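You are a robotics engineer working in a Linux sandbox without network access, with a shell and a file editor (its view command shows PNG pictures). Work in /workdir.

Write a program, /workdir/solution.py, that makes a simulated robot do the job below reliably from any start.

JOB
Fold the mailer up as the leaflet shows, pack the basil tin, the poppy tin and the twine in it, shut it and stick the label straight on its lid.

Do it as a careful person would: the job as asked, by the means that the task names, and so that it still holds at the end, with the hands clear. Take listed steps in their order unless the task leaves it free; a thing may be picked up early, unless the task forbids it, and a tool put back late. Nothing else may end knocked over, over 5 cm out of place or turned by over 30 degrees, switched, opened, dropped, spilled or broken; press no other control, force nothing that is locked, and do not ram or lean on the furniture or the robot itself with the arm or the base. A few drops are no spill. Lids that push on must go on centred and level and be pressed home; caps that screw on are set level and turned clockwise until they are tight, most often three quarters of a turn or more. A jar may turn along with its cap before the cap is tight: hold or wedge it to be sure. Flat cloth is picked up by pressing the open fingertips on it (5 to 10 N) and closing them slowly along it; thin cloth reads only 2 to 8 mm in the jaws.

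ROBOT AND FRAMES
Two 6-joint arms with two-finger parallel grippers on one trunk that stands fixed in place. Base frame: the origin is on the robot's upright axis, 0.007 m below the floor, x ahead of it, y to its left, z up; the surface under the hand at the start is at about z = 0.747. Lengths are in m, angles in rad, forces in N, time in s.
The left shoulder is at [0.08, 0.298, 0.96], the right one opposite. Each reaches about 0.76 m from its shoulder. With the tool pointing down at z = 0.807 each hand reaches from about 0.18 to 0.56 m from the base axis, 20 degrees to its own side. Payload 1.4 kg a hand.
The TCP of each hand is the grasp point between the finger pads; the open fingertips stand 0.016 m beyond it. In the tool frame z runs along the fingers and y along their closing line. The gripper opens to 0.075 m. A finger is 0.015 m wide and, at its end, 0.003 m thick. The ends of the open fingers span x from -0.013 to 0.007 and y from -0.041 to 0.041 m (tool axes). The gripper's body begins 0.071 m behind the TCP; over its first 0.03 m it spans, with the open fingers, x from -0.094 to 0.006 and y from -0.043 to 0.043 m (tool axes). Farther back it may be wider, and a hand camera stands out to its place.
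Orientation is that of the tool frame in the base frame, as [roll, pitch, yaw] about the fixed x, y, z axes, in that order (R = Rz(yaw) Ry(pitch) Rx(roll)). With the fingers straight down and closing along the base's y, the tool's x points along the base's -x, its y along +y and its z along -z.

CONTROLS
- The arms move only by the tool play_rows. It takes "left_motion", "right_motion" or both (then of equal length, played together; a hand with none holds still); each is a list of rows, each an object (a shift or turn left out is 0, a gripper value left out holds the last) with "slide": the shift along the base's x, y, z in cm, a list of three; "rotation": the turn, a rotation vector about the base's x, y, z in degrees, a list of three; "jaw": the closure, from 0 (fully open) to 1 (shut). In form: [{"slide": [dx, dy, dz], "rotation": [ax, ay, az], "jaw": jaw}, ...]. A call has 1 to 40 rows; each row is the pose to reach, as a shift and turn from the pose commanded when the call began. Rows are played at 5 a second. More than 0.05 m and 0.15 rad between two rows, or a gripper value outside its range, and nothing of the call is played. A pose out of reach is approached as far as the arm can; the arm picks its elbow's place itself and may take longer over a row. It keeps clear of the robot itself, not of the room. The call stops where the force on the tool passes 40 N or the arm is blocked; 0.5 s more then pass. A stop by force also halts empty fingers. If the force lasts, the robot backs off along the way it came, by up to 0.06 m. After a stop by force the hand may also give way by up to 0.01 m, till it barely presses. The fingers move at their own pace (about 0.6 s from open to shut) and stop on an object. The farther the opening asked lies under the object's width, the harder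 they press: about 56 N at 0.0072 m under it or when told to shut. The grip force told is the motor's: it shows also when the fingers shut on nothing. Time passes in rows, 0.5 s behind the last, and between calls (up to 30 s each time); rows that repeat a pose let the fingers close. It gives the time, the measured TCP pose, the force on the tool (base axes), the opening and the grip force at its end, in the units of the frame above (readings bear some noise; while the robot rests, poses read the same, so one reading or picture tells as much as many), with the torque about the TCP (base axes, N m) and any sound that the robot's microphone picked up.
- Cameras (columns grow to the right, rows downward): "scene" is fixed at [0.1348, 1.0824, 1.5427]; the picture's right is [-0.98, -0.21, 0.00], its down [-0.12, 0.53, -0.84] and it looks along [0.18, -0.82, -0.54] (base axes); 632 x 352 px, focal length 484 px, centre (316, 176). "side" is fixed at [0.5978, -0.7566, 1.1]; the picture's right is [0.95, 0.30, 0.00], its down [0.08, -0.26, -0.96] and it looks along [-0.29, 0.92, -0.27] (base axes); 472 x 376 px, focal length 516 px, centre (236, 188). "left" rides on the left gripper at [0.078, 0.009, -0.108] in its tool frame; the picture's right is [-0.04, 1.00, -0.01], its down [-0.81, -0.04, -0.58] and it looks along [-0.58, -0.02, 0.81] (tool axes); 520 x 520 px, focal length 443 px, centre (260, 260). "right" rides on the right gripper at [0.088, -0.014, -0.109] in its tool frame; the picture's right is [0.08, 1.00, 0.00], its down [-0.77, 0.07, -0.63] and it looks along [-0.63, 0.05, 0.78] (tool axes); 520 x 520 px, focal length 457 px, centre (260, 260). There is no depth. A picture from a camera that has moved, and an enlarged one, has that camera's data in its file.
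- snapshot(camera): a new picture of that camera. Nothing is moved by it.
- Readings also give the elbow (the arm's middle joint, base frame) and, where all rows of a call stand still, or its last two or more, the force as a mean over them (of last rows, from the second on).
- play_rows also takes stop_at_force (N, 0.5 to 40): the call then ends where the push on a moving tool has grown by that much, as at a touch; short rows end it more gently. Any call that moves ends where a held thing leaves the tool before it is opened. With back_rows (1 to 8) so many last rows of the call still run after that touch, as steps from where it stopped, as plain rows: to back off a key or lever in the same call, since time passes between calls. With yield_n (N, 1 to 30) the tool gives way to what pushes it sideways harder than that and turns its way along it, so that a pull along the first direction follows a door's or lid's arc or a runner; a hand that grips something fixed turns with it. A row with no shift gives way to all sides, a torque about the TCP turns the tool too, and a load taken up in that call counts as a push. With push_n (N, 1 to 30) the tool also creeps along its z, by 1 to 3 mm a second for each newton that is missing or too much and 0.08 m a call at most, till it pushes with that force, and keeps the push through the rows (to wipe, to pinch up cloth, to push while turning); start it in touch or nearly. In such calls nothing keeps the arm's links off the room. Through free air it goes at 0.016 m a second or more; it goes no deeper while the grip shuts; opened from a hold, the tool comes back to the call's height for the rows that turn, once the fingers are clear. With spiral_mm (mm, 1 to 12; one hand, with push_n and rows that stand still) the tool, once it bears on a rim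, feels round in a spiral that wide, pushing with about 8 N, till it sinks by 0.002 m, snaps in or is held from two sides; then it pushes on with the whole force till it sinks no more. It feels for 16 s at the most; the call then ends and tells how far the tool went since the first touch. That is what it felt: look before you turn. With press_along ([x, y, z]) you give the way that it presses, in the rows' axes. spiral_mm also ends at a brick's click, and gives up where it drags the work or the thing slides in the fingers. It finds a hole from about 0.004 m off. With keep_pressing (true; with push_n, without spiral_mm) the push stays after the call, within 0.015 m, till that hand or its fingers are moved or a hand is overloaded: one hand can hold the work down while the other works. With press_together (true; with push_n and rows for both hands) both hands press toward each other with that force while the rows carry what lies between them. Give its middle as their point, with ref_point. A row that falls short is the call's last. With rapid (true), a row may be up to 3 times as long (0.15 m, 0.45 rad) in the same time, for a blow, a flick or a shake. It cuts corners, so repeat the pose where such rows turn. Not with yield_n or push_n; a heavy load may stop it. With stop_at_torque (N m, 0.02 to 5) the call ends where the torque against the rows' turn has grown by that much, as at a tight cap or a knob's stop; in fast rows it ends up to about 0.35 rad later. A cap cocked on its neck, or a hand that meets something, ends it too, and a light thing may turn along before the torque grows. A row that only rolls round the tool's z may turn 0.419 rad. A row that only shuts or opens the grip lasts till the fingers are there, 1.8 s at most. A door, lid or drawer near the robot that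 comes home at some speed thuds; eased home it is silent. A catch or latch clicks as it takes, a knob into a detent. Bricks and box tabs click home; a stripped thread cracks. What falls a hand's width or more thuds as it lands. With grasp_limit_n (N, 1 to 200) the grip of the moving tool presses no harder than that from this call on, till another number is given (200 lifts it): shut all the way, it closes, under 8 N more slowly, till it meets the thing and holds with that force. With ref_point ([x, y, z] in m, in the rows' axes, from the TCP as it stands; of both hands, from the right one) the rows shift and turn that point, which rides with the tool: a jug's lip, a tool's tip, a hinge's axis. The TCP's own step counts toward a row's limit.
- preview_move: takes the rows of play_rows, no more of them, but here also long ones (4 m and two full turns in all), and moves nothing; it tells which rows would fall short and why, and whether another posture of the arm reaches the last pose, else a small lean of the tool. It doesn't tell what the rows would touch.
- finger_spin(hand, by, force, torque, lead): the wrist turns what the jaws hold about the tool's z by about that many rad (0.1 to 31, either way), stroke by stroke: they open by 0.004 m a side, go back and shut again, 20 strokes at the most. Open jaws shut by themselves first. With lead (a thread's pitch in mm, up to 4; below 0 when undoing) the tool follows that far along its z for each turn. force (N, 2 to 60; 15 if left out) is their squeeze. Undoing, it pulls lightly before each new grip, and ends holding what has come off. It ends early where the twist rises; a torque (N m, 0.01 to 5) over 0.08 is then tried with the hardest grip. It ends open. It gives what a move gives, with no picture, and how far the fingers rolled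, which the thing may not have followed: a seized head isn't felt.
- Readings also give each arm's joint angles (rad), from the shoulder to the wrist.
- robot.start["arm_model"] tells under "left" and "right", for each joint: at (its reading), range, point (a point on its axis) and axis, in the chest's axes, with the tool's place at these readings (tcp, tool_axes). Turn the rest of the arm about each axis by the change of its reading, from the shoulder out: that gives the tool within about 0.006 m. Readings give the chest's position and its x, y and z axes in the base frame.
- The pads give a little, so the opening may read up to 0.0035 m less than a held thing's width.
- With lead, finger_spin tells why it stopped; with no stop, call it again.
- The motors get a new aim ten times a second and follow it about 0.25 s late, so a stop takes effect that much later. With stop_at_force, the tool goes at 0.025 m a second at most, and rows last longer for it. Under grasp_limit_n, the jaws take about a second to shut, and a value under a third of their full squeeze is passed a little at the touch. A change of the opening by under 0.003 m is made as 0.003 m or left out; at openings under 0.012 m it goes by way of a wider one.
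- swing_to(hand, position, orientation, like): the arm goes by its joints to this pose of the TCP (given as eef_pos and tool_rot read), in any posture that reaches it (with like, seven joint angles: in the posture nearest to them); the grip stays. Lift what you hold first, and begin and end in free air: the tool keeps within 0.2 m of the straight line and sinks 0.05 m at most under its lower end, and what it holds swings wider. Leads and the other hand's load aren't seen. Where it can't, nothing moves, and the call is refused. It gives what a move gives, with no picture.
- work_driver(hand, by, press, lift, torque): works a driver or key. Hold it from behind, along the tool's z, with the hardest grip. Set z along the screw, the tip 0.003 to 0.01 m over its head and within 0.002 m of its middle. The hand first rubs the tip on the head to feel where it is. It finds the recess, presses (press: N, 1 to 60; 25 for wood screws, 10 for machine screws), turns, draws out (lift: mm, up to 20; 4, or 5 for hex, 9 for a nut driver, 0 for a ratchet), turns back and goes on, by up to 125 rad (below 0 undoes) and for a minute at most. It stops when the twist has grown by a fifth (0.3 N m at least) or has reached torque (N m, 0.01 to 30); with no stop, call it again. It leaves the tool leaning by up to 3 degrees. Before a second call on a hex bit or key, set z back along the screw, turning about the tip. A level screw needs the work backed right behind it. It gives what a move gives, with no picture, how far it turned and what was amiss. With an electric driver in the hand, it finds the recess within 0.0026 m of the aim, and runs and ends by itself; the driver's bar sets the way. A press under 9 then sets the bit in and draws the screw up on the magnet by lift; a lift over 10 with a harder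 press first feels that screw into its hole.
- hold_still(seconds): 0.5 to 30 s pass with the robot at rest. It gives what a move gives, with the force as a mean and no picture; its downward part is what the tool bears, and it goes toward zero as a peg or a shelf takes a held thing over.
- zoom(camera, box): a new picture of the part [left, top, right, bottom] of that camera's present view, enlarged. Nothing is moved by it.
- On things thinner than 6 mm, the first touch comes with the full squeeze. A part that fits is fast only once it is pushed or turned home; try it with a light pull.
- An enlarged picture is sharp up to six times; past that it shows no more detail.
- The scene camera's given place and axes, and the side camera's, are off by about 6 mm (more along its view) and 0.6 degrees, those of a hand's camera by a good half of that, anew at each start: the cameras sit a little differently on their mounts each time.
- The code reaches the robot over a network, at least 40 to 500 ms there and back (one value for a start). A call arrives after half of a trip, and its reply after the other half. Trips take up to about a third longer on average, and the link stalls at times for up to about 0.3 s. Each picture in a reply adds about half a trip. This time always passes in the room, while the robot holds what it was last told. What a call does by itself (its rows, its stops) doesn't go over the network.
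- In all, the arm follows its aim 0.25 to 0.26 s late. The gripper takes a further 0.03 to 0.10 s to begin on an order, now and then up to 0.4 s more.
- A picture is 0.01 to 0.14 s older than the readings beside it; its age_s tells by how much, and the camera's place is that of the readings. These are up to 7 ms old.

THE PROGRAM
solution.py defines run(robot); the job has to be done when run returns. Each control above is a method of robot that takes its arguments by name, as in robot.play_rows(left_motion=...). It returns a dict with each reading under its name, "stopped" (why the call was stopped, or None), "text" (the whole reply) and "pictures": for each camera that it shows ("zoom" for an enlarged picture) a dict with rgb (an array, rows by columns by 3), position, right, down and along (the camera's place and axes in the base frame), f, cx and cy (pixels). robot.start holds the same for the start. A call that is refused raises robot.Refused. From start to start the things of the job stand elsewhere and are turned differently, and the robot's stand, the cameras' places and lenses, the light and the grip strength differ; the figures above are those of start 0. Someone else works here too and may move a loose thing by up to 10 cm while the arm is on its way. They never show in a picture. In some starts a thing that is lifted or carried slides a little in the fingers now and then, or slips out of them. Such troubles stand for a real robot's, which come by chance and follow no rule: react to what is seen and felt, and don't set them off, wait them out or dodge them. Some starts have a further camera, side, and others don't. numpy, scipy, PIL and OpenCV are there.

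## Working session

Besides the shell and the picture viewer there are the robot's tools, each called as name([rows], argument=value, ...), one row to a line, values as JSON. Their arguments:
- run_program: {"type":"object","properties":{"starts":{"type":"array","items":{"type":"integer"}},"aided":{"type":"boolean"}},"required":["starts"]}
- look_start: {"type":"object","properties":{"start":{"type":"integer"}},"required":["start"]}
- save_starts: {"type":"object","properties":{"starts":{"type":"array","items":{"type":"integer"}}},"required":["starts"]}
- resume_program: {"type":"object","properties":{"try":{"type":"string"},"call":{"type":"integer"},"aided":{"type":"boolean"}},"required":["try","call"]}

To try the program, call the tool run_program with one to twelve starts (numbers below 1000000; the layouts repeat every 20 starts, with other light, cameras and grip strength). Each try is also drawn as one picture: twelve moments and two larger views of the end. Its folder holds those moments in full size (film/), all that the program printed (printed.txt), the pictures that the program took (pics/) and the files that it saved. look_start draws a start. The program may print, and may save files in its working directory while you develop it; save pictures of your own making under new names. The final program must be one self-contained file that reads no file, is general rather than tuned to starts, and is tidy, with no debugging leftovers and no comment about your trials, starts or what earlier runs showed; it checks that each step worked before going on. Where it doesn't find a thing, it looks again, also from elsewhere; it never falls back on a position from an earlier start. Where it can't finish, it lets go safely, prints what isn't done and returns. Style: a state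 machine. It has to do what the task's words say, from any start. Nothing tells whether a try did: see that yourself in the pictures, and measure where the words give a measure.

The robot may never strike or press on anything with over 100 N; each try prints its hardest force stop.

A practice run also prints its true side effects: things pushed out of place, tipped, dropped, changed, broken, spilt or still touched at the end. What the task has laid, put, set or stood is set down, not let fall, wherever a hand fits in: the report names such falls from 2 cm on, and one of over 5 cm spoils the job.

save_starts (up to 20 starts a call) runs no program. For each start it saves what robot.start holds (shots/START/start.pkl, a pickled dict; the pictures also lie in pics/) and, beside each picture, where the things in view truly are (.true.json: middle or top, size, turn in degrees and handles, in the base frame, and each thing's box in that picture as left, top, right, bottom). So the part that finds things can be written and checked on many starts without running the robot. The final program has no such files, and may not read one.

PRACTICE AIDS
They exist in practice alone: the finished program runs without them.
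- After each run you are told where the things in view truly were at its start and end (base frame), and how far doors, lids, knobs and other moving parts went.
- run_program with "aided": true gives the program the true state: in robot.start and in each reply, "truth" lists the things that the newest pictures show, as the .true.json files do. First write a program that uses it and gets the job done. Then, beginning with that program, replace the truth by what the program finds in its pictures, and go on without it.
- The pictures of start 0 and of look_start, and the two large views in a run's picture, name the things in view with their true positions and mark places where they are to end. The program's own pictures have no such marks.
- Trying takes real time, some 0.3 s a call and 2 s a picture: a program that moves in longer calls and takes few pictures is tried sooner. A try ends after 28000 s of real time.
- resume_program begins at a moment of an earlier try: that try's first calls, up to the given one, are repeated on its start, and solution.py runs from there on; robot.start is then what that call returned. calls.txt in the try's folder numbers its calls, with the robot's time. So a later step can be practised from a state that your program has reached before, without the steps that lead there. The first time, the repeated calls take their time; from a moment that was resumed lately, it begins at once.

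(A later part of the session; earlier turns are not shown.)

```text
truly, at the end (base frame, m): mailer middle [0.37, 0.005, 0.738], turned -89.0 degrees; basil tin middle [0.388, -0.047, 0.748], turned -167.0 degrees; mailer inside top [0.374, 0.005, 0.74], turned -89.0 degrees; poppy tin middle [0.39, 0.05, 0.748], turned -27.0 degrees; twine middle [0.361, 0.005, 0.75], turned 49.0 degrees; label middle [0.369, -0.015, 0.793], turned -90.0 degrees; label feeder middle [0.461, -0.296, 0.774], turned -112.0 degrees; mailer left wall top middle [0.368, 0.105, 0.794], turned to 81.5 degrees (shut 90.0, open 0.0); mailer right wall top middle [0.372, -0.096, 0.794], turned to 80.7 degrees (shut 90.0, open 0.0); mailer left front ear middle [0.337, 0.104, 0.765], turned to 89.5 degrees (shut 90.0, open 0.0); mailer right front ear middle [0.342, -0.096, 0.765], turned to 89.5 degrees (shut 90.0, open 0.0); mailer left outer wall middle [0.368, 0.108, 0.766], turned to 89.6 degrees (shut 90.0, open 0.0); mailer right outer wall middle [0.373, -0.099, 0.766], turned to 89.6 degrees (shut 90.0, open 0.0); mailer left inner wall middle [0.368, 0.101, 0.768], turned to 97.6 degrees (shut 90.0, open 0.0); mailer right inner wall middle [0.372, -0.092, 0.768], turned to 98.5 degrees (shut 90.0, open 0.0); mailer left lid wing middle [0.369, 0.092, 0.772], turned to 103.2 degrees (shut 90.0, open 0.0)
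truly, parts that move: mailer right outer wall turns from 90 (shut) to 0 (open) degrees: -0 at the start, -0 to 90.4 on the way, 89.6 at the end; mailer right wall top turns from 90 (shut) to 0 (open) degrees: 0 at the start, -0.3 to 98.7 on the way, 80.7 at the end; mailer right back ear turns from 90 (shut) to 0 (open) degrees: 0 at the start, -3.5 to 151.2 on the way, 89.5 at the end; mailer right inner wall turns from 90 (shut) to 0 (open) degrees: 0 at the start, 0 to 110 on the way, 98.5 at the end; mailer right front ear turns from 90 (shut) to 0 (open) degrees: -0 at the start, -77.5 to 144.8 on the way, 89.5 at the end; mailer back wall turns from 90 (shut) to 0 (open) degrees: -0 at the start, -0 to 91.4 on the way, 91.2 at the end; mailer front wall turns from 90 (shut) to 0 (open) degrees: -0 at the start, -0 to 160.9 on the way, 89.2 at the end; mailer right lid wing turns from 90 (shut) to 0 (open) degrees: 0 at the start, 0 to 172 on the way, 94.5 at the end
The label lies 3 mm and 1 degrees from its place.

start 329: the program ran to its end; ended at 1708 s after 838 calls; force stops 0; side effects: none; picture: runs/108_start329/film.png
truly, at the start (base frame, m): mailer middle [0.257, 0.149, 0.744], turned -94.0 degrees; basil tin middle [0.422, 0.43, 0.751], turned -14.0 degrees; mailer inside top [0.261, 0.149, 0.745], turned -94.0 degrees; poppy tin middle [0.454, 0.338, 0.751], turned 88.0 degrees; twine middle [0.303, 0.492, 0.752], turned -102.0 degrees; label middle [0.492, -0.186, 0.817], turned -101.0 degrees; mailer right outer wall middle [0.247, 0.018, 0.744], turned to -0.0 degrees (shut 90.0, open 0.0); mailer right wall top middle [0.245, -0.013, 0.744], turned to 0.0 degrees (shut 90.0, open 0.0); mailer right back ear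 middle [0.328, 0.02, 0.744], turned to 0.0 degrees (shut 90.0, open 0.0); mailer right inner wall middle [0.243, -0.043, 0.744], turned to 0.0 degrees (shut 90.0, open 0.0); mailer right front ear middle [0.168, 0.031, 0.744], turned to -0.0 degrees (shut 90.0, open 0.0); mailer back wall middle [0.338, 0.143, 0.744], turned to -0.0 degrees (shut 90.0, open 0.0); mailer right lid wing middle [0.411, 0.026, 0.744], turned to 0.0 degrees (shut 90.0, open 0.0); mailer front wall middle [0.175, 0.154, 0.744], turned to -0.0 degrees (shut 90.0, open 0.0); mailer lid middle [0.418, 0.138, 0.744], turned to -0.0 degrees (shut 90.0, open 0.0); mailer left inner wall middle [0.27, 0.34, 0.744], turned to 0.0 degrees (shut 90.0, open 0.0)
truly, at the end (base frame, m): mailer middle [0.385, 0.045, 0.744], turned -88.0 degrees; basil tin middle [0.398, -0.009, 0.754], turned -28.0 degrees; mailer inside top [0.389, 0.045, 0.745], turned -88.0 degrees; poppy tin middle [0.393, 0.09, 0.754], turned 86.0 degrees; twine middle [0.369, 0.043, 0.755], turned -101.0 degrees; label middle [0.386, 0.023, 0.798], turned -89.0 degrees; mailer left wall top middle [0.382, 0.145, 0.799], turned to 80.5 degrees (shut 90.0, open 0.0); mailer left front ear middle [0.351, 0.144, 0.77], turned to 89.5 degrees (shut 90.0, open 0.0); mailer left outer wall middle [0.382, 0.149, 0.771], turned to 89.6 degrees (shut 90.0, open 0.0); mailer left inner wall middle [0.382, 0.142, 0.773], turned to 98.6 degrees (shut 90.0, open 0.0); mailer left lid wing middle [0.383, 0.133, 0.777], turned to 103.3 degrees (shut 90.0, open 0.0); mailer left back ear middle [0.412, 0.146, 0.769], turned to 89.5 degrees (shut 90.0, open 0.0); label feeder middle [0.532, -0.194, 0.78], turned -101.0 degrees; mailer right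 wall top middle [0.388, -0.055, 0.799], turned to 81.2 degrees (shut 90.0, open 0.0); mailer right front ear middle [0.357, -0.056, 0.77], turned to 89.5 degrees (shut 90.0, open 0.0); mailer right outer wall middle [0.388, -0.058, 0.771], turned to 89.6 degrees (shut 90.0, open 0.0)
truly, parts that move: mailer right outer wall turns from 90 (shut) to 0 (open) degrees: -0 at the start, -0 to 90.5 on the way, 89.6 at the end; mailer right wall top turns from 90 (shut) to 0 (open) degrees: 0 at the start, -0.3 to 98.9 on the way, 81.2 at the end; mailer right back ear turns from 90 (shut) to 0 (open) degrees: 0 at the start, -3.8 to 155.9 on the way, 89.5 at the end; mailer right inner wall turns from 90 (shut) to 0 (open) degrees: 0 at the start, 0 to 107.7 on the way, 98 at the end; mailer right front ear turns from 90 (shut) to 0 (open) degrees: -0 at the start, -74.7 to 142.3 on the way, 89.5 at the end; mailer back wall turns from 90 (shut) to 0 (open) degrees: -0 at the start, -0 to 91.4 on the way, 91.1 at the end; mailer right lid wing turns from 90 (shut) to 0 (open) degrees: 0 at the start, 0 to 172 on the way, 92.7 at the end; mailer front wall turns from 90 (shut) to 0 (open) degrees: -0 at the start, -0 to 160 on the way, 89.3 at the end
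Trouble in making room beside the blank: the poppy tin has moved
The label lies 4 mm and 0 degrees from its place.

start 334: the program ran to its end; ended at 1662 s after 822 calls; force stops 0; side effects: none; picture: runs/108_start334/film.png
truly, at the start (base frame, m): mailer middle [0.384, 0.048, 0.733], turned -81.0 degrees; basil tin middle [0.427, 0.345, 0.74], turned -116.0 degrees; mailer inside top [0.388, 0.049, 0.734], turned -81.0 degrees; poppy tin middle [0.471, 0.236, 0.74], turned 139.0 degrees; twine middle [0.628, 0.292, 0.741], turned 84.0 degrees; label middle [0.534, -0.232, 0.806], turned -71.0 degrees; mailer left inner wall middle [0.354, 0.238, 0.733], turned to 0.0 degrees (shut 90.0, open 0.0); mailer left wall top middle [0.358, 0.208, 0.733], turned to 0.0 degrees (shut 90.0, open 0.0); mailer left outer wall middle [0.363, 0.177, 0.733], turned to -0.0 degrees (shut 90.0, open 0.0); mailer left back ear middle [0.444, 0.183, 0.733], turned to 0.0 degrees (shut 90.0, open 0.0); mailer left front ear middle [0.285, 0.158, 0.733], turned to -0.0 degrees (shut 90.0, open 0.0); mailer left lid wing middle [0.526, 0.184, 0.733], turned to 0.0 degrees (shut 90.0, open 0.0); mailer back wall middle [0.464, 0.061, 0.733], turned to -0.0 degrees (shut 90.0, open 0.0); mailer front wall middle [0.303, 0.035, 0.733], turned to 0.0 degrees (shut 90.0, open 0.0); mailer lid middle [0.543, 0.073, 0.733], turned to -0.0 degrees (shut 90.0, open 0.0); label feeder middle [0.572, -0.219, 0.769], turned -71.0 degrees
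truly, at the end (base frame, m): mailer middle [0.396, 0.003, 0.733], turned -90.0 degrees; basil tin middle [0.41, -0.044, 0.743], turned -131.0 degrees; mailer inside top [0.4, 0.003, 0.734], turned -90.0 degrees; poppy tin middle [0.409, 0.047, 0.743], turned -129.0 degrees; twine middle [0.378, 0.004, 0.744], turned 83.0 degrees; label middle [0.397, -0.017, 0.787], turned -91.0 degrees; mailer left wall top middle [0.396, 0.104, 0.788], turned to 81.2 degrees (shut 90.0, open 0.0); mailer left front ear middle [0.366, 0.104, 0.759], turned to 89.5 degrees (shut 90.0, open 0.0); mailer left outer wall middle [0.396, 0.107, 0.761], turned to 89.6 degrees (shut 90.0, open 0.0); mailer right wall top middle [0.396, -0.097, 0.788], turned to 83.9 degrees (shut 90.0, open 0.0); mailer left inner wall middle [0.396, 0.1, 0.762], turned to 98.0 degrees (shut 90.0, open 0.0); mailer right front ear middle [0.366, -0.097, 0.759], turned to 89.5 degrees (shut 90.0, open 0.0); mailer left lid wing middle [0.397, 0.091, 0.766], turned to 103.3 degrees (shut 90.0, open 0.0); mailer right outer wall middle [0.396, -0.1, 0.761], turned to 89.5 degrees (shut 90.0, open 0.0); mailer left back ear middle [0.426, 0.104, 0.759], turned to 89.5 degrees (shut 90.0, open 0.0); mailer right inner wall middle [0.396, -0.093, 0.762], turned to 95.3 degrees (shut 90.0, open 0.0)
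truly, parts that move: mailer left inner wall turns from 90 (shut) to 0 (open) degrees: 0 at the start, 0 to 107.4 on the way, 98 at the end; mailer left wall top turns from 90 (shut) to 0 (open) degrees: 0 at the start, -0.1 to 97.1 on the way, 81.2 at the end; mailer left outer wall turns from 90 (shut) to 0 (open) degrees: -0 at the start, -0.1 to 91.8 on the way, 89.6 at the end; mailer left back ear turns from 90 (shut) to 0 (open) degrees: 0 at the start, -2.6 to 156.7 on the way, 89.5 at the end; mailer left front ear turns from 90 (shut) to 0 (open) degrees: -0 at the start, -77.2 to 146.6 on the way, 89.5 at the end; mailer left lid wing turns from 90 (shut) to 0 (open) degrees: 0 at the start, 0 to 172 on the way, 103.3 at the end; mailer back wall turns from 90 (shut) to 0 (open) degrees: -0 at the start, -0 to 91.4 on the way, 91.1 at the end; mailer front wall turns from 90 (shut) to 0 (open) degrees: 0 at the start, 0 to 160.8 on the way, 89.3 at the end
The label lies 3 mm and 1 degrees from its place.

start 336: the program ran to its end; ended at 1714 s after 778 calls; force stops 0; side effects: none; picture: runs/108_start336/film.png
truly, at the start (base frame, m): mailer middle [0.346, 0.18, 0.742], turned -94.0 degrees; basil tin middle [0.514, 0.418, 0.749], turned -172.0 degrees; mailer inside top [0.35, 0.18, 0.743], turned -94.0 degrees; poppy tin middle [0.342, 0.429, 0.749], turned -162.0 degrees; twine middle [0.35, 0.486, 0.751], turned -178.0 degrees; label middle [0.477, -0.143, 0.816], turned -106.0 degrees; mailer right front ear middle [0.257, 0.063, 0.742], turned to -0.0 degrees (shut 90.0, open 0.0); mailer right wall top middle [0.334, 0.019, 0.742], turned to 0.0 degrees (shut 90.0, open 0.0); mailer right outer wall middle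 [0.336, 0.05, 0.742], turned to -0.0 degrees (shut 90.0, open 0.0); mailer right inner wall middle [0.332, -0.011, 0.742], turned to 0.0 degrees (shut 90.0, open 0.0); mailer left front ear middle [0.275, 0.309, 0.742], turned to -0.0 degrees (shut 90.0, open 0.0); mailer left inner wall middle [0.36, 0.372, 0.742], turned to 0.0 degrees (shut 90.0, open 0.0); mailer left wall top middle [0.358, 0.342, 0.742], turned to 0.0 degrees (shut 90.0, open 0.0); mailer left outer wall middle [0.355, 0.311, 0.742], turned to -0.0 degrees (shut 90.0, open 0.0); mailer right back ear middle [0.417, 0.051, 0.742], turned to 0.0 degrees (shut 90.0, open 0.0); mailer front wall middle [0.265, 0.186, 0.742], turned to -0.0 degrees (shut 90.0, open 0.0)
truly, at the end (base frame, m): mailer middle [0.39, 0.113, 0.742], turned -93.0 degrees; basil tin middle [0.404, 0.066, 0.752], turned 155.0 degrees; mailer inside top [0.394, 0.113, 0.743], turned -93.0 degrees; poppy tin middle [0.404, 0.16, 0.752], turned 121.0 degrees; twine middle [0.376, 0.111, 0.754], turned 177.0 degrees; label middle [0.392, 0.094, 0.797], turned -92.0 degrees; mailer left wall top middle [0.395, 0.213, 0.797], turned to 93.5 degrees (shut 90.0, open 0.0); mailer left front ear middle [0.364, 0.214, 0.768], turned to 89.5 degrees (shut 90.0, open 0.0); mailer left outer wall middle [0.395, 0.216, 0.77], turned to 89.5 degrees (shut 90.0, open 0.0); mailer left inner wall middle [0.395, 0.209, 0.77], turned to 85.8 degrees (shut 90.0, open 0.0); mailer left lid wing middle [0.395, 0.2, 0.775], turned to 103.3 degrees (shut 90.0, open 0.0); mailer left back ear middle [0.425, 0.212, 0.768], turned to 89.5 degrees (shut 90.0, open 0.0); mailer front wall middle [0.336, 0.115, 0.769], turned to 89.3 degrees (shut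 90.0, open 0.0); mailer tuck flap middle [0.339, 0.115, 0.768], turned to 88.3 degrees (shut 90.0, open 0.0); mailer lid middle [0.391, 0.113, 0.795], turned to 91.2 degrees (shut 90.0, open 0.0); label feeder middle [0.516, -0.154, 0.778], turned -106.0 degrees
truly, parts that move: mailer right front ear turns from 90 (shut) to 0 (open) degrees: -0 at the start, -74.7 to 141.3 on the way, 89.5 at the end; mailer right wall top turns from 90 (shut) to 0 (open) degrees: 0 at the start, -0.3 to 98.5 on the way, 79.6 at the end; mailer right outer wall turns from 90 (shut) to 0 (open) degrees: -0 at the start, -0.1 to 90.4 on the way, 89.6 at the end; mailer right inner wall turns from 90 (shut) to 0 (open) degrees: 0 at the start, -0.1 to 110.7 on the way, 99.5 at the end; mailer left front ear turns from 90 (shut) to 0 (open) degrees: -0 at the start, -74.7 to 151.4 on the way, 89.5 at the end; mailer left inner wall turns from 90 (shut) to 0 (open) degrees: 0 at the start, 0 to 107.1 on the way, 85.8 at the end; mailer left wall top turns from 90 (shut) to 0 (open) degrees: 0 at the start, -0.1 to 97.6 on the way, 93.5 at the end; mailer left outer wall turns from 90 (shut) to 0 (open) degrees: -0 at the start, -0.1 to 92 on the way, 89.5 at the end
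The label lies 1 mm and 1 degrees from its place.
```

```bash
cd /workdir; cmp solution.py old/final_b.py && echo same; wc -l solution.py; ls runs | tail -30; ls runs/108_start316; cat runs/108_start316/printed.txt
```

```text
same
2352 solution.py
106_start263
106_start264
106_start265
106_start266
106_start267
106_start268
107_start300
107_start301
107_start302
107_start303
107_start304
107_start305
107_start306
107_start307
107_start308
107_start309
107_start310
107_start311
108_start312
108_start313
108_start314
108_start315
108_start316
108_start317
108_start318
108_start319
108_start328
108_start329
108_start334
108_start336
calls.txt
film
film.png
pics
printed.txt
solution.py
Not done: closing the left side; closing the right side; packing the basil tin; packing the poppy tin; packing the twine; folding the lid's right wing in; folding the lid's left wing and its flap in; shutting the lid; pressing the lid home; sticking the label on; pressing the label down
```

```bash
cd /workdir; cat src/g_fold.py
```

```text
# ----------------------------------------------------------------- folding

# Torque (N mm) at which each kind of crease yields.
CREASE = {"front": 215, "back": 215, "lid": 195, "flap": 185,
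          "ear": 22, "outer": 110, "top": 105, "inner": 105, "wing": 95}
SIDEWAYS = lean(0, 35, Y)
HANDHOLDS = ("left inner", vec(0, 188, 0)), ("left outer", vec(0, 140, 0)), ("lid", vec(160, 60, 0))
HOOK, HOOK_POINT = lean(0, 62, -X), vec(168, 72, -8)
DRAGGING = SIDEWAYS, lean(0, 8, Y), lean(18, 8, Y), lean(5, 20, -X), lean(-22, 15, Y)
LID_FORK, LID_POINT = lean(0, 42, Y), vec(198, 45, 0)
SIDE_TOP = vec(-18, 100, 55)
EAR_IN, FLAP_IN = 68, 48
# From this height the fingers don't hide the flap of the upright lid.
OVER_FLAP = 265
LATCHED = {"front ear": 89.5, "back ear": 89.5, "outer": 89.5, "top": 81.5, "inner": 97.7}
ROCKING_DRIFT = pose((6, -3, 0), rot(Z, 3))
WING_FORK = {"left": lean(0, 62, -Y), "right": lean(0, 55, Y)}


def sprung(degrees):
    """The angle to which a crease springs back."""
    return 0.58 * max(0, degrees - 12)


def stress(rest, degrees):
    """The share of its full torque that a crease needs at an angle."""
    return np.interp(degrees, (rest, max(rest, 0) / 0.58 + 12), (0, 1))


def panels_of(arm, *parts):
    return [f"{arm.side} {part}" for part in parts]


def at_angle(value, degrees):
    return value(degrees) if callable(value) else value


def ramp(angles, values):
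    return lambda degrees: np.interp(degrees, angles, values)


def turning(*keys):
    """Attitude that goes through keys of (fold angle, lean ahead, lean inward, camera bearing)."""
    angles, *columns = zip(*keys)

    def attitude(degrees):
        ahead, inward, side = (np.interp(degrees, angles, column) for column in columns)
        return lean(ahead, inward, bearing(side))

    return attitude


class Folding(Seeing):
    def seen_from(self, arm):
        """The folds as they are for this arm's site, in which its own side is the left one."""
        swap = {"left": arm.side, "right": self.other(arm).side}
        return {name: self.folds[" ".join(swap.get(word, word) for word in name.split())] for name in PANELS}

    def spot(self, arm, panel, point, **folds):
        return apply(panel_poses({**self.seen_from(arm), **folds})[panel], point)

    def work(self, arm, path, speed=30, **options):
        """Moves one hand while the other, if it holds the mailer down, pushes back as hard."""
        holder, paths, push = self.other(arm), {arm: path}, arm.push
        if holder.push[2] < -5:
            paths[holder] = []
            for waypoint in path:
                push = next((part for part in waypoint if np.ndim(part) == 1), push)
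                paths[holder].append(vec(*(-0.7 * push[:2]), holder.push[2]))
        self.move(paths, speed, **options)

    def press(self, arm, force):
        """Pushes with this force, or with as much of it as keeps the reading clear of the robot's force stop."""
        self.move({arm: [0.6 * force]})
        self.move({arm: [np.clip(0.6 + (33 - np.linalg.norm(arm.force)) / np.linalg.norm(force), 0.6, 1) * force]})

    def hold(self, arm, gap, press, *options):
        """Presses the mailer down, by the first pair of point and attitude that there is room for."""
        site, room = self.site(arm), self.gauge(arm, "card")
        point, attitude = max(options, key=lambda option: min(12, self.ease(arm, [site(*option, gap)], room)))
        self.travel(arm, site(self.spot(arm, "floor", point) + 20 * Z, attitude, gap))
        self.move({arm: [site(point + 3 * Z, attitude, gap)]}, 50)
        self.press(arm, -press * Z)
        self.folds["floor"] = self.measured["floor"] = 0
        out = ''
        for _ in range(2 if gap else 0):
            out += ' %s' % np.degrees(rot_log((arm.tip @ inv(arm.goal))[:3, :3]))
            self.move({arm: [arm.tip]})
        self.trace('hold' + out + ' force %s' % arm.force, gap)

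    def release(self, arm, lift=25):
        if arm.push.any():
            self.move({arm: [0 * Z, arm.goal @ pose(lift * Z / arm.goal[2, 2])]}, 100)

    def sweep(self, arm, crease, point, angles, attitude, gap=0, finger=None, along=0, panel=None, most=5, offset=0 * Z,
              overlap=0):
        """Carries a fingertip round a crease, pushing as hard as the crease needs, and harder where it falls short."""
        site, folds, name = self.site(arm, offset), self.seen_from(arm), crease.replace("left", arm.side)
        _, pivot, axis, _ = PANELS[crease]
        rest, extra = sprung(folds[crease]) if arm.push.any() else folds[crease], 0.0
        out = ''
        for first, last in zip(angles, angles[1:]):
            path, self.planned = [], []
            for degrees in np.linspace(first, last, 2 + int(abs(last - first) / 12))[1:]:
                poses = panel_poses({**folds, crease: degrees})
                tip = apply(poses[panel or crease], at_angle(point, degrees))
                turn = poses[crease][:3, :3] @ axis
                way = np.cross(turn, tip - apply(poses[crease], pivot))
                load = stress(rest, degrees)
                if crease in ("front", "back"):
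                    load *= np.interp(degrees, (131, 140), (1, 1.5))
                push = CREASE[crease.split()[-1]] * load / np.linalg.norm(way)
                push += extra * min(1, 3 * load) * (last > first)
                force = push * unit(way) + at_angle(along, degrees) * np.cross(turn, unit(way)) * (last > first)
                if overlap:
                    tip = tip - unit(way) * bulge(at_angle(attitude, degrees), unit(way), overlap)
                path.append(site(tip, at_angle(attitude, degrees), at_angle(gap, degrees), finger) + site.force(*force))
                self.planned.append({**self.folds, name: max(rest, degrees)})
            self.work(arm, path)
            self.folds[name], rest = max(rest, last), max(rest, sprung(last))
            way = site.force(*unit(way))[0]
            short = arm.short() @ way
            extra = np.clip(extra + short / (way @ arm.give() @ way), -1, most)
            out += ' %d:%.1f/%.0f' % (last, push, short)
            self.glance('%s %d' % (name, last))
        self.trace(name + out)

    def drag(self, goal):
        """Slides the mailer over the table under the open fingertips of both hands."""
        places = {}
        for arm in self.right, self.left:
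            room, still, options = self.gauge(arm, "card"), self.gauge(arm, "card", "arm"), []
            flat = [point for panel, point in HANDHOLDS if abs(self.spot(arm, panel, point, floor=0)[2]) < 15]
            points, gap = ([SIDE_TOP], 30) if arm.side + " top" in self.fixed else (flat or [60 * Y], 60)
            for point, attitude in product(points, DRAGGING):
                start, end = (Site(mailer, arm)(point, attitude, gap) for mailer in (self.mailer, goal))
                options.append((min(15, self.ease(arm, [start], room), self.ease(arm, [end], still)), point, attitude))
            _, point, attitude = max(options, key=lambda option: option[0])
            places[arm] = Site(np.eye(4), arm)(point + 2 * Z, attitude)[0]
            self.travel(arm, self.site(arm)(self.spot(arm, "floor", point) + 20 * Z, attitude, gap))
        self.move({arm: [self.mailer @ place, -3.5 * Z] for arm, place in places.items()}, 40)
        pulls = {arm: 4 * unit(((goal - self.mailer) @ place)[:3, 3] + 1e-6) for arm, place in places.items()}
        self.planned = None
        self.mailer = goal
        self.move({arm: [(pose(pulls[arm]) @ goal @ place, pulls[arm] - 3.5 * Z), (goal @ place, -3.5 * Z)]
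                   for arm, place in places.items()}, 40)
        self.trace('dragged %s' % [arm.short().round() for arm in self.arms])
        self.move({arm: [0 * Z, goal @ pose(25 * Z) @ place] for arm, place in places.items()}, 100)

    def bring(self, station):
        for _ in range(4):
            if self.lies_at(station, 12):
                return
            self.drag(station)
            self.survey()

    def pry(self, arm, crease, edge, attitude, gap, push, angles):
        """Lifts a flat panel off the table by pushing the outer finger against its cut edge."""
        out = np.cross(Z, PANELS[crease][2])
        site = self.site(arm)
        self.travel(arm, site(edge + 6 * out + 20 * Z, attitude(0), gap, out))
        self.move({arm: [site(edge + 5 * out, attitude(0), gap, out), -2 * Z]}, 30)
        offset = -arm.short() * Z
        site = self.site(arm, offset)
        self.work(arm, [site(edge, attitude(0), gap, out) + site.force(*(-push * out - 2 * Z)),
                        site.force(*(-push * out))])
        across = site.force(*out)[0]
        self.trace('pry z %.1f edge %.1f' % (offset[2], across @ arm.short()))
        offset = offset - across * (across @ arm.short())
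        self.sweep(arm, crease, edge, angles, attitude, gap, out, along=push, most=1, offset=offset)
        self.work(arm, [(0 * Z,), self.site(arm)(edge + 9 * out + 28 * Z, attitude(0), gap, out)], 60)

    def lift_back(self, attempt):
        """Starts the back wall's fold: a finger slides under the lid by way of its left wing."""
        def fork(degrees):
            return lean(0, 66, rot(Y, -np.clip(degrees - 5, 0, 85)) @ -X)

        arm, holder, lower, gap = self.left, self.right, X - Z, ramp((0, 60), (70, 30))
        if self.folds["left wing"] < 9:
            self.hold(holder, OPEN, 22, ((130, 50, 0), lean(0, 30, Y)), ((105, 50, 0), lean(5, 28, Y)),
                      ((125, 72, 0), lean(10, 12, Y)), ((90, 50, 0), lean(8, 25, Y)))
            self.pry(arm, "left wing", vec(168, 139.3, 0), lambda a: lean(14, 12 - 0.5 * a, -X), 30,
                     (6, 7.5, 5)[attempt % 3], (0, 15, 28, 42))
            self.folds["left wing"] = 15
            self.release(holder)
            return
        self.hold(holder, 40, 20, ((-5, 25, 0), lean(0, 30, Y)))
        site = self.site(arm)
        self.travel(arm, site((155, 160, 30), fork(0), 70, lower))
        self.move({arm: [site((155, 160, 12), fork(0), 70, lower), site((155, 150, 0), fork(0), 70, lower),
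                         -1.5 * Z]}, 30)
        self.work(arm, [site((155, 72, 0), fork(0), 70, lower) + site.force(0, -3, -1.5)], 40)
        self.trace('under %s' % arm.short().round())
        self.sweep(arm, "back", (155, 72, -11), (8, 25, 50, 82, 35), fork, gap, lower, most=2)
        self.work(arm, [site(swung("back", 35, (155, 165, -11)), fork(35), gap(35), lower) + (0 * Z,)], 100)
        self.release(holder)

    def raise_front(self, attempt):
        """Pushing the lifted lid down rocks the front up, so that a fingertip gets under its edge."""
        def point(degrees):
            slant, depth = np.radians(min(90, degrees + 23)), np.interp(degrees, (32, 67), (17, 12))
            return -108.7 + depth * np.sin(slant), 32, -3 - depth * np.cos(slant)

        arm, holder, rest, attitude = self.right, self.left, self.folds["front"], lean(32, 8, Y)
        floor, aslant = vec(18, 45, 0), lean(10, 38, -X)
        self.bring(self.stations["front"])
        if rest >= 32:
            self.hold(holder, 0, 6, (floor, aslant))
        else:
            rock = [self.site(holder)(swung("back", self.folds["back"] + turn, (170, 40, 5)), lean(25, 25, -X))
                    for turn in (10, 0, -9, -18)]
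            self.travel(holder, rock[0])
        site, first = self.site(arm), max(32, rest - 5)
        start = swung("front", first, point(first))
        self.travel(arm, site(start + vec(-20, 0, 20), lean(27, 8, Y)))
        self.move({arm: [site(start - 20 * X, lean(27, 8, Y))]})
        if rest < 32:
            self.move({holder: rock})
            self.mailer = self.mailer @ ROCKING_DRIFT
            site = self.site(arm)
        self.move({arm: [site(start, attitude)]}, 40)
        self.settle(arm, tolerance=2)
        self.glance('under')
        if rest < 32:
            self.travel(holder, self.site(holder)(floor + 60 * Z, aslant))
            self.move({holder: [self.site(holder)(floor + 3 * Z, aslant)]})
        self.move({holder: [vec(-2, 0, -13)], arm: [site.force(*rot(Y, first) @ (4, 0, 3 * (rest < 25)))]}, 40)
        self.press(holder, vec(-3, 0, -23))
        self.trace('holder %s %s' % (holder.force, holder.short().round()))
        self.folds["front"] = max(20, rest / 0.58 + 12)
        angles = [first] + [a for a in (50, 75, 100, 125, 140, 151, 158, 160, 161 + attempt) if a > first + 10] + [70]
        self.sweep(arm, "front", point, angles, attitude, along=ramp((30, 65, 130, 160), (4.5, 1.5, 1.5, 0)), most=10)
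        self.work(arm, [site((-85, 32, 70), attitude) + (0 * Z,)], 100)
        self.folds.update({"front": 88, "left front ear": -35, "right front ear": -35})
        self.release(holder)

    def raise_back(self, attempt):
        self.bring(self.stations["back"])
        arm, holder, rest = self.left, self.right, self.folds["back"]
        self.hold(holder, OPEN, 25, ((0, 188, 0), lean(0, 40, Y)))
        site, beside = self.site(arm), HOOK_POINT + 98 * Y
        self.travel(arm, site(swung("back", rest - 6, beside - 2 * Z), HOOK))
        self.move({arm: [site(swung("back", rest - 6, HOOK_POINT - 2 * Z), HOOK)]}, 100)
        angles = [rest - 4] + [a for a in (60, 90, 115, 132, 142, 143) if a > rest + 10] + [75]
        self.sweep(arm, "back", HOOK_POINT, angles, HOOK, along=ramp((30, 60, 130, 160), (0, 1, 1, 0)), most=2.5)
        self.work(arm, [site(swung("back", 72, beside), HOOK) + (0 * Z,)], 80)
        self.release(holder)

    def fold_ears(self, arm):
        self.bring(self.stations[arm.side + " ears"])
        holder, site = self.other(arm), self.site(arm)
        self.hold(holder, 24, 16, ((-2, 48, 0), lean(np.interp(self.folds["back"], (74, 88), (0, 13)), 32, Y)))
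        for ear, outmost, start, above, point, attitude in (
                ("left back ear", 0, (80, 138, -30), (0, 50, 35), (76, 136, -1.5),
                 turning((-15, 35, 42, 10), (45, 42, 45, 25), (90, 35, 32, 70), (155, 30, 22, 80))),
                ("left front ear", -36, (-80, 140, -20), (10, 35, 35), (-76, 139, -1.5),
                 turning((-15, 0, 40, 115), (60, 0, 42, 100), (155, 5, 32, 85)))):
            name = ear.replace("left", arm.side)
            if self.folds[name] < EAR_IN:
                self.folds[name] = min(self.folds[name], outmost)
                first, start = self.folds[name] - 10, self.spot(arm, ear, start)
                self.travel(arm, site(start + above, attitude(first - 5)))
                self.move({arm: [site(start, attitude(first - 5))]}, 100)
                angles = [first] + [a for a in (60, 110, 150, 151) if a > first + 25] + [70]
                self.sweep(arm, ear, point, angles, attitude, overlap=20, most=2)
                self.work(arm, [site((np.sign(point[0]) * 20, 170, 60), attitude(80)) + (0 * Z,)], 120)
        self.release(holder)

    def lid_grip(self, arm, degrees, lift=0, following=1.0):
        turn = rot(Y, following * (90 - degrees))
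        return self.site(arm)(swung("back", degrees, LID_POINT + lift * X), [turn @ way for way in LID_FORK])
< truncated lines 272-290 >
...not self.lies_at(station, 10):
                self.travel(self.other(arm), self.rest(self.other(arm)))
                self.move({arm: [0 * Z, station @ inv(self.mailer) @ arm.goal, -4 * Z]}, 50)
                self.mailer = station
            self.survey()
            if self.lies_at(station, 12):
                return

    def lies_at(self, station, reach):
        distance, angle = apart(self.mailer, station)
        return distance < reach and np.degrees(angle) < reach / 3

    def leave_lid(self, arm):
        self.move({arm: [self.lid_grip(arm, 86), 0 * Z, 50.0, self.lid_grip(arm, 86, 92) + (50.0,)]}, 120)
        self.folds["back"] = 85

    def stand_side(self, arm):
        """Gets a finger under a flat side while the other hand lifts the mailer, and folds the side up and over."""
        site, holder = self.site(arm), self.other(arm)
        attitude = turning((10, 20, 48, 0), (60, 30, 42, 0), (90, 34, 30, 0))
        first = self.folds[holder.side + " outer"] < 45
        x, z, lift, leaning, upright = (0, 9, 72, 78, 91) if first else (-22, 14, 60, 87, 88)
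        self.travel(arm, site((x, 250, 30), attitude(0)))
        self.move({arm: [site((x, 240, z), attitude(0)), site((x, 192, z), attitude(0))],
                   holder: [self.lid_grip(holder, 88, lift) + (0 * Z,), 0.0]}, 60)
        self.glance('lifted')
        self.move({arm: [site((x, 192, 22), attitude(0)) + site.force(0, 0, 1), 0.0, 0.0],
                   holder: [self.lid_grip(holder, 88), -6 * Z, self.lid_grip(holder, leaning)]}, 50)
        self.trace('set down %s' % holder.short().round())
        if holder.short()[2] < -12:
            raise Trouble("the lid slid in the fingers")
        self.folds["back"] = leaning
        self.sweep(arm, "left outer", lambda a: (np.interp(a, (30, 65), (x, 0)), 192, -1.5), (14, 40, 65, 92),
                   attitude, ramp((35, 85), (0, 48)), -Y, panel="left inner", most=2)
        self.folds[arm.side + " outer"] = 90
        for angles in (0, 60), (60, 90):
            self.sweep(arm, "left top", lambda a: (-2, 196 + a / 22, -1.5), angles,
                       turning((0, 34, 30, 0), (80, 34, 6, 0)), 48, -Y, panel="left inner", most=2)
            self.move({holder: [self.lid_grip(holder, upright)]}, 40)

    def catch_side(self, arm):
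        """Stands a side that has sprung open upright again, with the outer finger."""
        site, holder, rest = self.site(arm), self.other(arm), self.folds[arm.side + " outer"]
        attitude, point = turning((50, 30, 48, 0), (90, 34, 32, 0)), vec(0, 146, -1.5)
        start = swung("left outer", max(5, rest - 14), point)
        self.move({holder: [self.lid_grip(holder, 89) + (-6 * Z,)]}, 40)
        self.travel(arm, site(start + vec(0, 35, 35), attitude(0), OPEN, Y))
        self.move({arm: [site(start, attitude(0), OPEN, Y)]})
        self.sweep(arm, "left outer", point, (max(8, rest - 10), 80, 92), attitude, ramp((60, 92), (OPEN, 55)), Y,
                   most=2)
        self.work(arm, [site((0, 105, 45), lean(34, 16, -X), 46, Y) + site.force(0, -1, -1)])
        self.folds.update({arm.side + " outer": 90, arm.side + " top": 90, arm.side + " inner": 25})

    def tuck_side(self, arm):
        """Swings the inner wall down, pinches it to the outer one and draws it down so that its tabs catch."""
        attitude = turning((0, 34, 6, 0), (40, 34, 0, 0))
        self.folds["back"] = 89
        self.sweep(arm, "left inner", lambda a: (-2, 200 + a / 25, -1.5), (0, 35, 70), attitude,
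                   lambda a: 12 + 36 * np.cos(np.radians(a)), -Y, -1, most=2)
        self.pinch_side(arm, 8.5)

    def pinch_side(self, arm, gap):
        """Pinches the inner wall to the outer one, which brings its tabs over their slots, and draws it down."""
        site, attitude = self.site(arm), lean(34, 0, -X)
        self.folds.update({arm.side + " outer": 90, arm.side + " top": 80, arm.side + " inner": 99})
        self.move({arm: [site((0, 100, 15), attitude, gap) + (-2 * Z,), gap, gap]}, 30, grasp_limit_n=200)
        if arm.gap > 12:
            self.move({arm: [(arm.tip, 0 * Z), 26.0, 5 * Z, gap, gap, gap]})
            self.trace('again %.1f' % arm.gap)
        self.move({arm: [(arm.tip, -6 * Z), -12 * Z, gap, gap]}, 30)
        self.trace('drawn %.1f %.0f %s' % (arm.gap, self.robot.grip[arm.side], arm.short().round()))
        if arm.gap < 12 and not self.clicked():
            self.move({arm: [site.force(0, -3, -18), site.force(0, 3, -20), -20 * Z]}, 40)
        self.work(arm, [(-5 * Z,), (30.0,), (0 * Z,), site((-20, 100, 85), attitude, 30)], 80)

    def curl(self, side):
        return self.folds[side + " top"] + self.folds[side + " inner"]

    def closed(self, side):
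        return self.folds[side + " outer"] > 80 and self.curl(side) > 125

    def clicked(self):
        return self.heard.count("click") >= 2

    def latch_side(self, arm):
        """Presses on the top of a side, pinching it anew between times, until both its tabs are heard to click."""
        upright = lean(12, 20, Y)
        for gap, y, press in (None, 96, 20), (7, 96, 24), (9, 93, 26), (5, 99, 28):
            if self.clicked():
                break
            if gap:
                self.travel(arm, self.site(arm)((-10, 98, 80), lean(34, 0, -X), 32))
                self.move({arm: [self.site(arm)((0, 98, 16), lean(34, 0, -X), 32)]})
                self.settle(arm)
                self.pinch_side(arm, gap)
            self.survey(*panels_of(arm, "outer", "top", "inner"))
            if not self.closed(arm.side):
                return
            site = self.site(arm)
            self.travel(arm, site((0, y, 70), upright, 40))
            self.settle(arm)
            self.move({arm: [site((0, y, 60), upright, 40)]})
            self.press(arm, -press * Z)
            self.move({arm: [0 * Z, site((0, y, 72), upright, 40)]})
        if self.clicked():
            latched = dict(zip(panels_of(arm, *LATCHED), LATCHED.values()), front=89.3)
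            for known in self.folds, self.measured, self.fixed:
                known.update(latched)

    def close_side(self, arm, attempt):
        holder, (*ears, outer) = self.other(arm), panels_of(arm, "front ear", "back ear", "outer")
        if attempt:
            self.survey(*panels_of(arm, *LATCHED))
            if self.folds[outer] < 30 and min(self.folds[ear] for ear in ears) < EAR_IN - 4:
                return self.fold_ears(arm)
        self.take_lid(holder)
        self.slide(holder, self.stations[arm.side + " side"])
        if self.folds[outer] < 75:
            self.heard = ""
        if not self.closed(arm.side) and not self.clicked():
            (self.stand_side if self.curl(arm.side) < 40 or self.folds[outer] < 22 else self.catch_side)(arm)
            self.tuck_side(arm)
        self.latch_side(arm)
        if "right inner" in self.fixed:
            self.slide(holder, self.stations["box"])
        self.leave_lid(holder)

    def fold_wing(self, arm):
        """Folds a wing flat onto the lid and keeps hold of both."""
        site, attitude, rest = self.site(arm), WING_FORK[arm.side], self.folds[arm.side + " wing"]
        start = self.spot(arm, "left wing", (164, 127, -16))
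        self.travel(arm, site(start + vec(0, 45, 20), attitude))
        self.move({arm: [site(start, attitude)]}, 100)
        angles = [rest - 10] + [a for a in (45, 90) if a > rest + 15] + [135]
        self.sweep(arm, "left wing", (164, 124, -3), angles, attitude,
                   lambda a: max(0, 36 * np.sin(np.radians(a)) + a / 11), -X, -0.7 * (arm is self.right), most=2)
        self.work(arm, [site((50, 62, 110), attitude, 11) + (0 * Z,), (11.0,)])
        self.move({arm: [site((51, 62, 110), attitude, 0), 0.0, 0.0, 0.0]}, grasp_limit_n=40)
        self.trace('wing gap %.1f' % arm.gap)
        if not 4.2 < arm.gap < 12:
            self.folds[arm.side + " wing"] = max(rest, 45)
            self.move({arm: [site((45, 70, 110), attitude, 40), site((40, 170, 125), attitude, 50)]}, 80)
            raise Trouble(f"the fingers missed the {arm.side} wing")
        self.folds[arm.side + " wing"] = 172

    def leave_wing(self, arm):
        site, attitude = self.site(arm), WING_FORK[arm.side]
        self.folds[arm.side + " wing"] = 92
        self.move({arm: [site((40, 72, 110), attitude, 44) + (0 * Z,), site((38, 105, 112), attitude, 50)]}, 40)
        self.move({arm: [site((30, 170, 140), attitude, 50)]}, 120)

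    def fold_flap(self, arm):
        """Lays the shut fingers along the back of the flap and turns them with it."""
        def attitude(degrees):
            return [rot(Y, -np.clip(degrees, 0, 62)) @ way for way in LID_FORK]

        def point(degrees):
            return np.interp(degrees, (55, 85), (246, 254)), 25, -3

        self.folds["flap"] = 0
        site, start = self.site(arm), self.spot(arm, "flap", (245, 25, -26))
        self.move({arm: [site(start + 45 * Z, attitude(0)), site(start, attitude(0))]}, 100)
        self.sweep(arm, "flap", point, (-15, 18, 50, 80, 100, 110, 120, 135, 150, 158, 95), attitude, overlap=15,
                   most=3, offset=site.force(-4, 0, 0)[0])
        self.work(arm, [(0 * Z, arm.goal @ pose(-60 * Z))], 60)
        self.folds["flap"] = 82

    def straddle(self, arm, lid, flap, lever, wider=0):
        """Waypoint with one fingertip on the flap, so far from its crease, and the other on the lid."""
        slant = min(22 + lid, 32)
        front = self.spot(arm, "flap", (213 + lever, -10, -3), lid=lid, flap=flap)
        gap = (self.spot(arm, "lid", (213, -10, -3), lid=lid) - front) @ rot(Y, -lid) @ X / np.cos(np.radians(slant))
        tilt, inward = np.interp(lid, (10, 70, 78), (22, -38, -8)), np.interp(lid, (10, 45), (54, 40))
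        attitude = [rot(Y, tilt) @ way for way in lean(0, inward, Y)]
        return self.site(arm)(front + gap * rot(Y, slant - lid) @ X, attitude, gap + wider, X)

    def lid_force(self, arm, lid, along):
        """The force that turns the lid to this angle while the flap is pushed along it."""
        across = (CREASE["lid"] * stress(max(0, self.folds["lid"]), lid) - 22 * along) / 80
        return self.site(arm).force(*rot(Y, -lid) @ (-across, 0, -along))

    def pinch_flap(self, arm, lever):
        """Pushes the flap down and pinches it to the lid. Gives the lever that the finger got on it."""
        lid, rest = max(0, self.folds["lid"]), min(88, self.folds["flap"])
        tip, gap = self.straddle(arm, lid, rest - 14, lever, 16)
        above, astride = (pose(self.site(arm).force(*rot(Y, -lid) @ (19, 0, up))[0]) @ tip for up in (30, 0))
        self.travel(arm, (above, gap))
        self.move({arm: [astride]})
        self.settle(arm, tolerance=2, tries=2)
        path = []
        for flap in np.linspace(rest, 118, 5):
            # The lid gives way under the push, and the finger has to go along.
            tipped = lid + np.interp(stress(rest, flap), (0, 0.3, 1), (1.5, 5, 10)) * min(1, (100 - rest) / 41)
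            path.append(self.straddle(arm, tipped, flap, lever) + self.lid_force(arm, tipped, 5 * stress(rest, flap)))
        self.work(arm, path)
        self.glance('pushed %s' % arm.short().round())
        planned = arm.gap_aim
        self.move({arm: [planned - 9] * 4}, grasp_limit_n=10)
        self.glance('pinched %.1f of %.1f %.1f N %s' % (arm.gap, planned, self.robot.grip['right'], arm.short().round()))
        if arm.gap > planned + 4 or np.linalg.norm(arm.short()) > 20:
            self.move({arm: [(planned + 10, 0 * Z), pose(60 * Z) @ arm.goal]})
            raise Trouble("the fingers missed the flap")
        return lever + 0.9 * (arm.gap - planned)

    def lower_lid(self, arm, lever):
        """Lowers the pinched lid till the flap is behind the front wall."""
        squeeze = arm.gap - 3.5
        for lid in [a for a in (25, 45, 62) if a > self.folds["lid"] + 15] + [70]:
            self.work(arm, [(self.straddle(arm, degrees, 116, lever)[0], squeeze) + self.lid_force(arm, degrees, 3)
                            for degrees in (lid - 5, lid)])
            self.glance('lid %d %s %.1f' % (lid, arm.short().round(), arm.gap))
            if arm.short()[2] < -22:
                raise Trouble("the lid does not go down")

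    def shut_lid(self, attempt):
        """Tucks the flap in and presses the lid down, while the other hand stands behind the mailer as a stop."""
        self.utmost["lid"] = 90
        if attempt:
            self.survey("lid", "flap", height=OVER_FLAP)
            self.survey()
            if self.folds["flap"] < FLAP_IN and self.folds["lid"] < 20:
                return self.bend_flap(attempt)
        if not self.lies_at(self.stations["box"], 27):
            self.bring(self.stations["box"])
        arm, stop = self.right, self.left
        behind = [self.site(stop)(point, lean(0, 57, -X)) for point in ((85, 60, 40), (72, 34, 8), (63, 32, 1))]
        self.travel(stop, behind[0])
        self.move({stop: behind[1:]})
        self.settle(stop, tolerance=2, tries=1)
        self.move({stop: [-6 * Z]})
        lever = self.pinch_flap(arm, (41, 43, 37)[attempt % 3])
        self.lower_lid(arm, lever)
        for lid, press, wider in (73, 3.5, 3), (78, 4.5, 3), (86, 6, 20), (90, 12, 20):
            self.work(arm, [self.straddle(arm, lid, 116, lever, wider) + (-press * Z,)] * 2, 50)
            self.glance('lid %d %s' % (lid, arm.short().round()))
        self.folds.update(lid=91, flap=89)
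        self.release(arm, 40)
        self.move({stop: [0 * Z, behind[1], behind[0]]})

    def press_home(self, attempt):
        """Presses on the lid at its hinge and at its front edge, and feels whether the two are level."""
        arm, upright, heights = self.left, lean(0, 12, Y), []
        self.travel(self.right, self.rest(self.right))
        for x in 42, -36:
            above, on = (self.site(arm)((x, 0, z), upright) for z in (85, 56))
            self.travel(arm, above)
            self.move({arm: [on]})
            self.press(arm, -(12 + 5 * attempt) * Z)
            heights.append(arm.tip[2, 3])
            self.move({arm: [0 * Z, above]}, 100)
        self.lid_rise = heights[1] - heights[0]
        self.trace('lid rise %.1f at %.1f' % (self.lid_rise, heights[0] - self.mailer[2, 3]))

    def bend_right_wing(self, attempt):
        self.take_lid(self.left)
        self.slide(self.left, self.stations["box"])
        self.fold_wing(self.right)
        self.leave_wing(self.right)
        self.wing_folded = True
        self.leave_lid(self.left)

    def bend_flap(self, attempt):
        left, right = self.arms
        self.take_lid(right)
        self.slide(right, self.stations["box"])
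        self.fold_wing(left)
        self.move({left: [-6 * Z]})
        self.move({right: [0 * Z, 30.0, self.lid_grip(right, 89, 90) + (30.0,)]}, 100)
        self.fold_flap(right)
        self.leave_wing(left)
        self.survey(height=OVER_FLAP)
```

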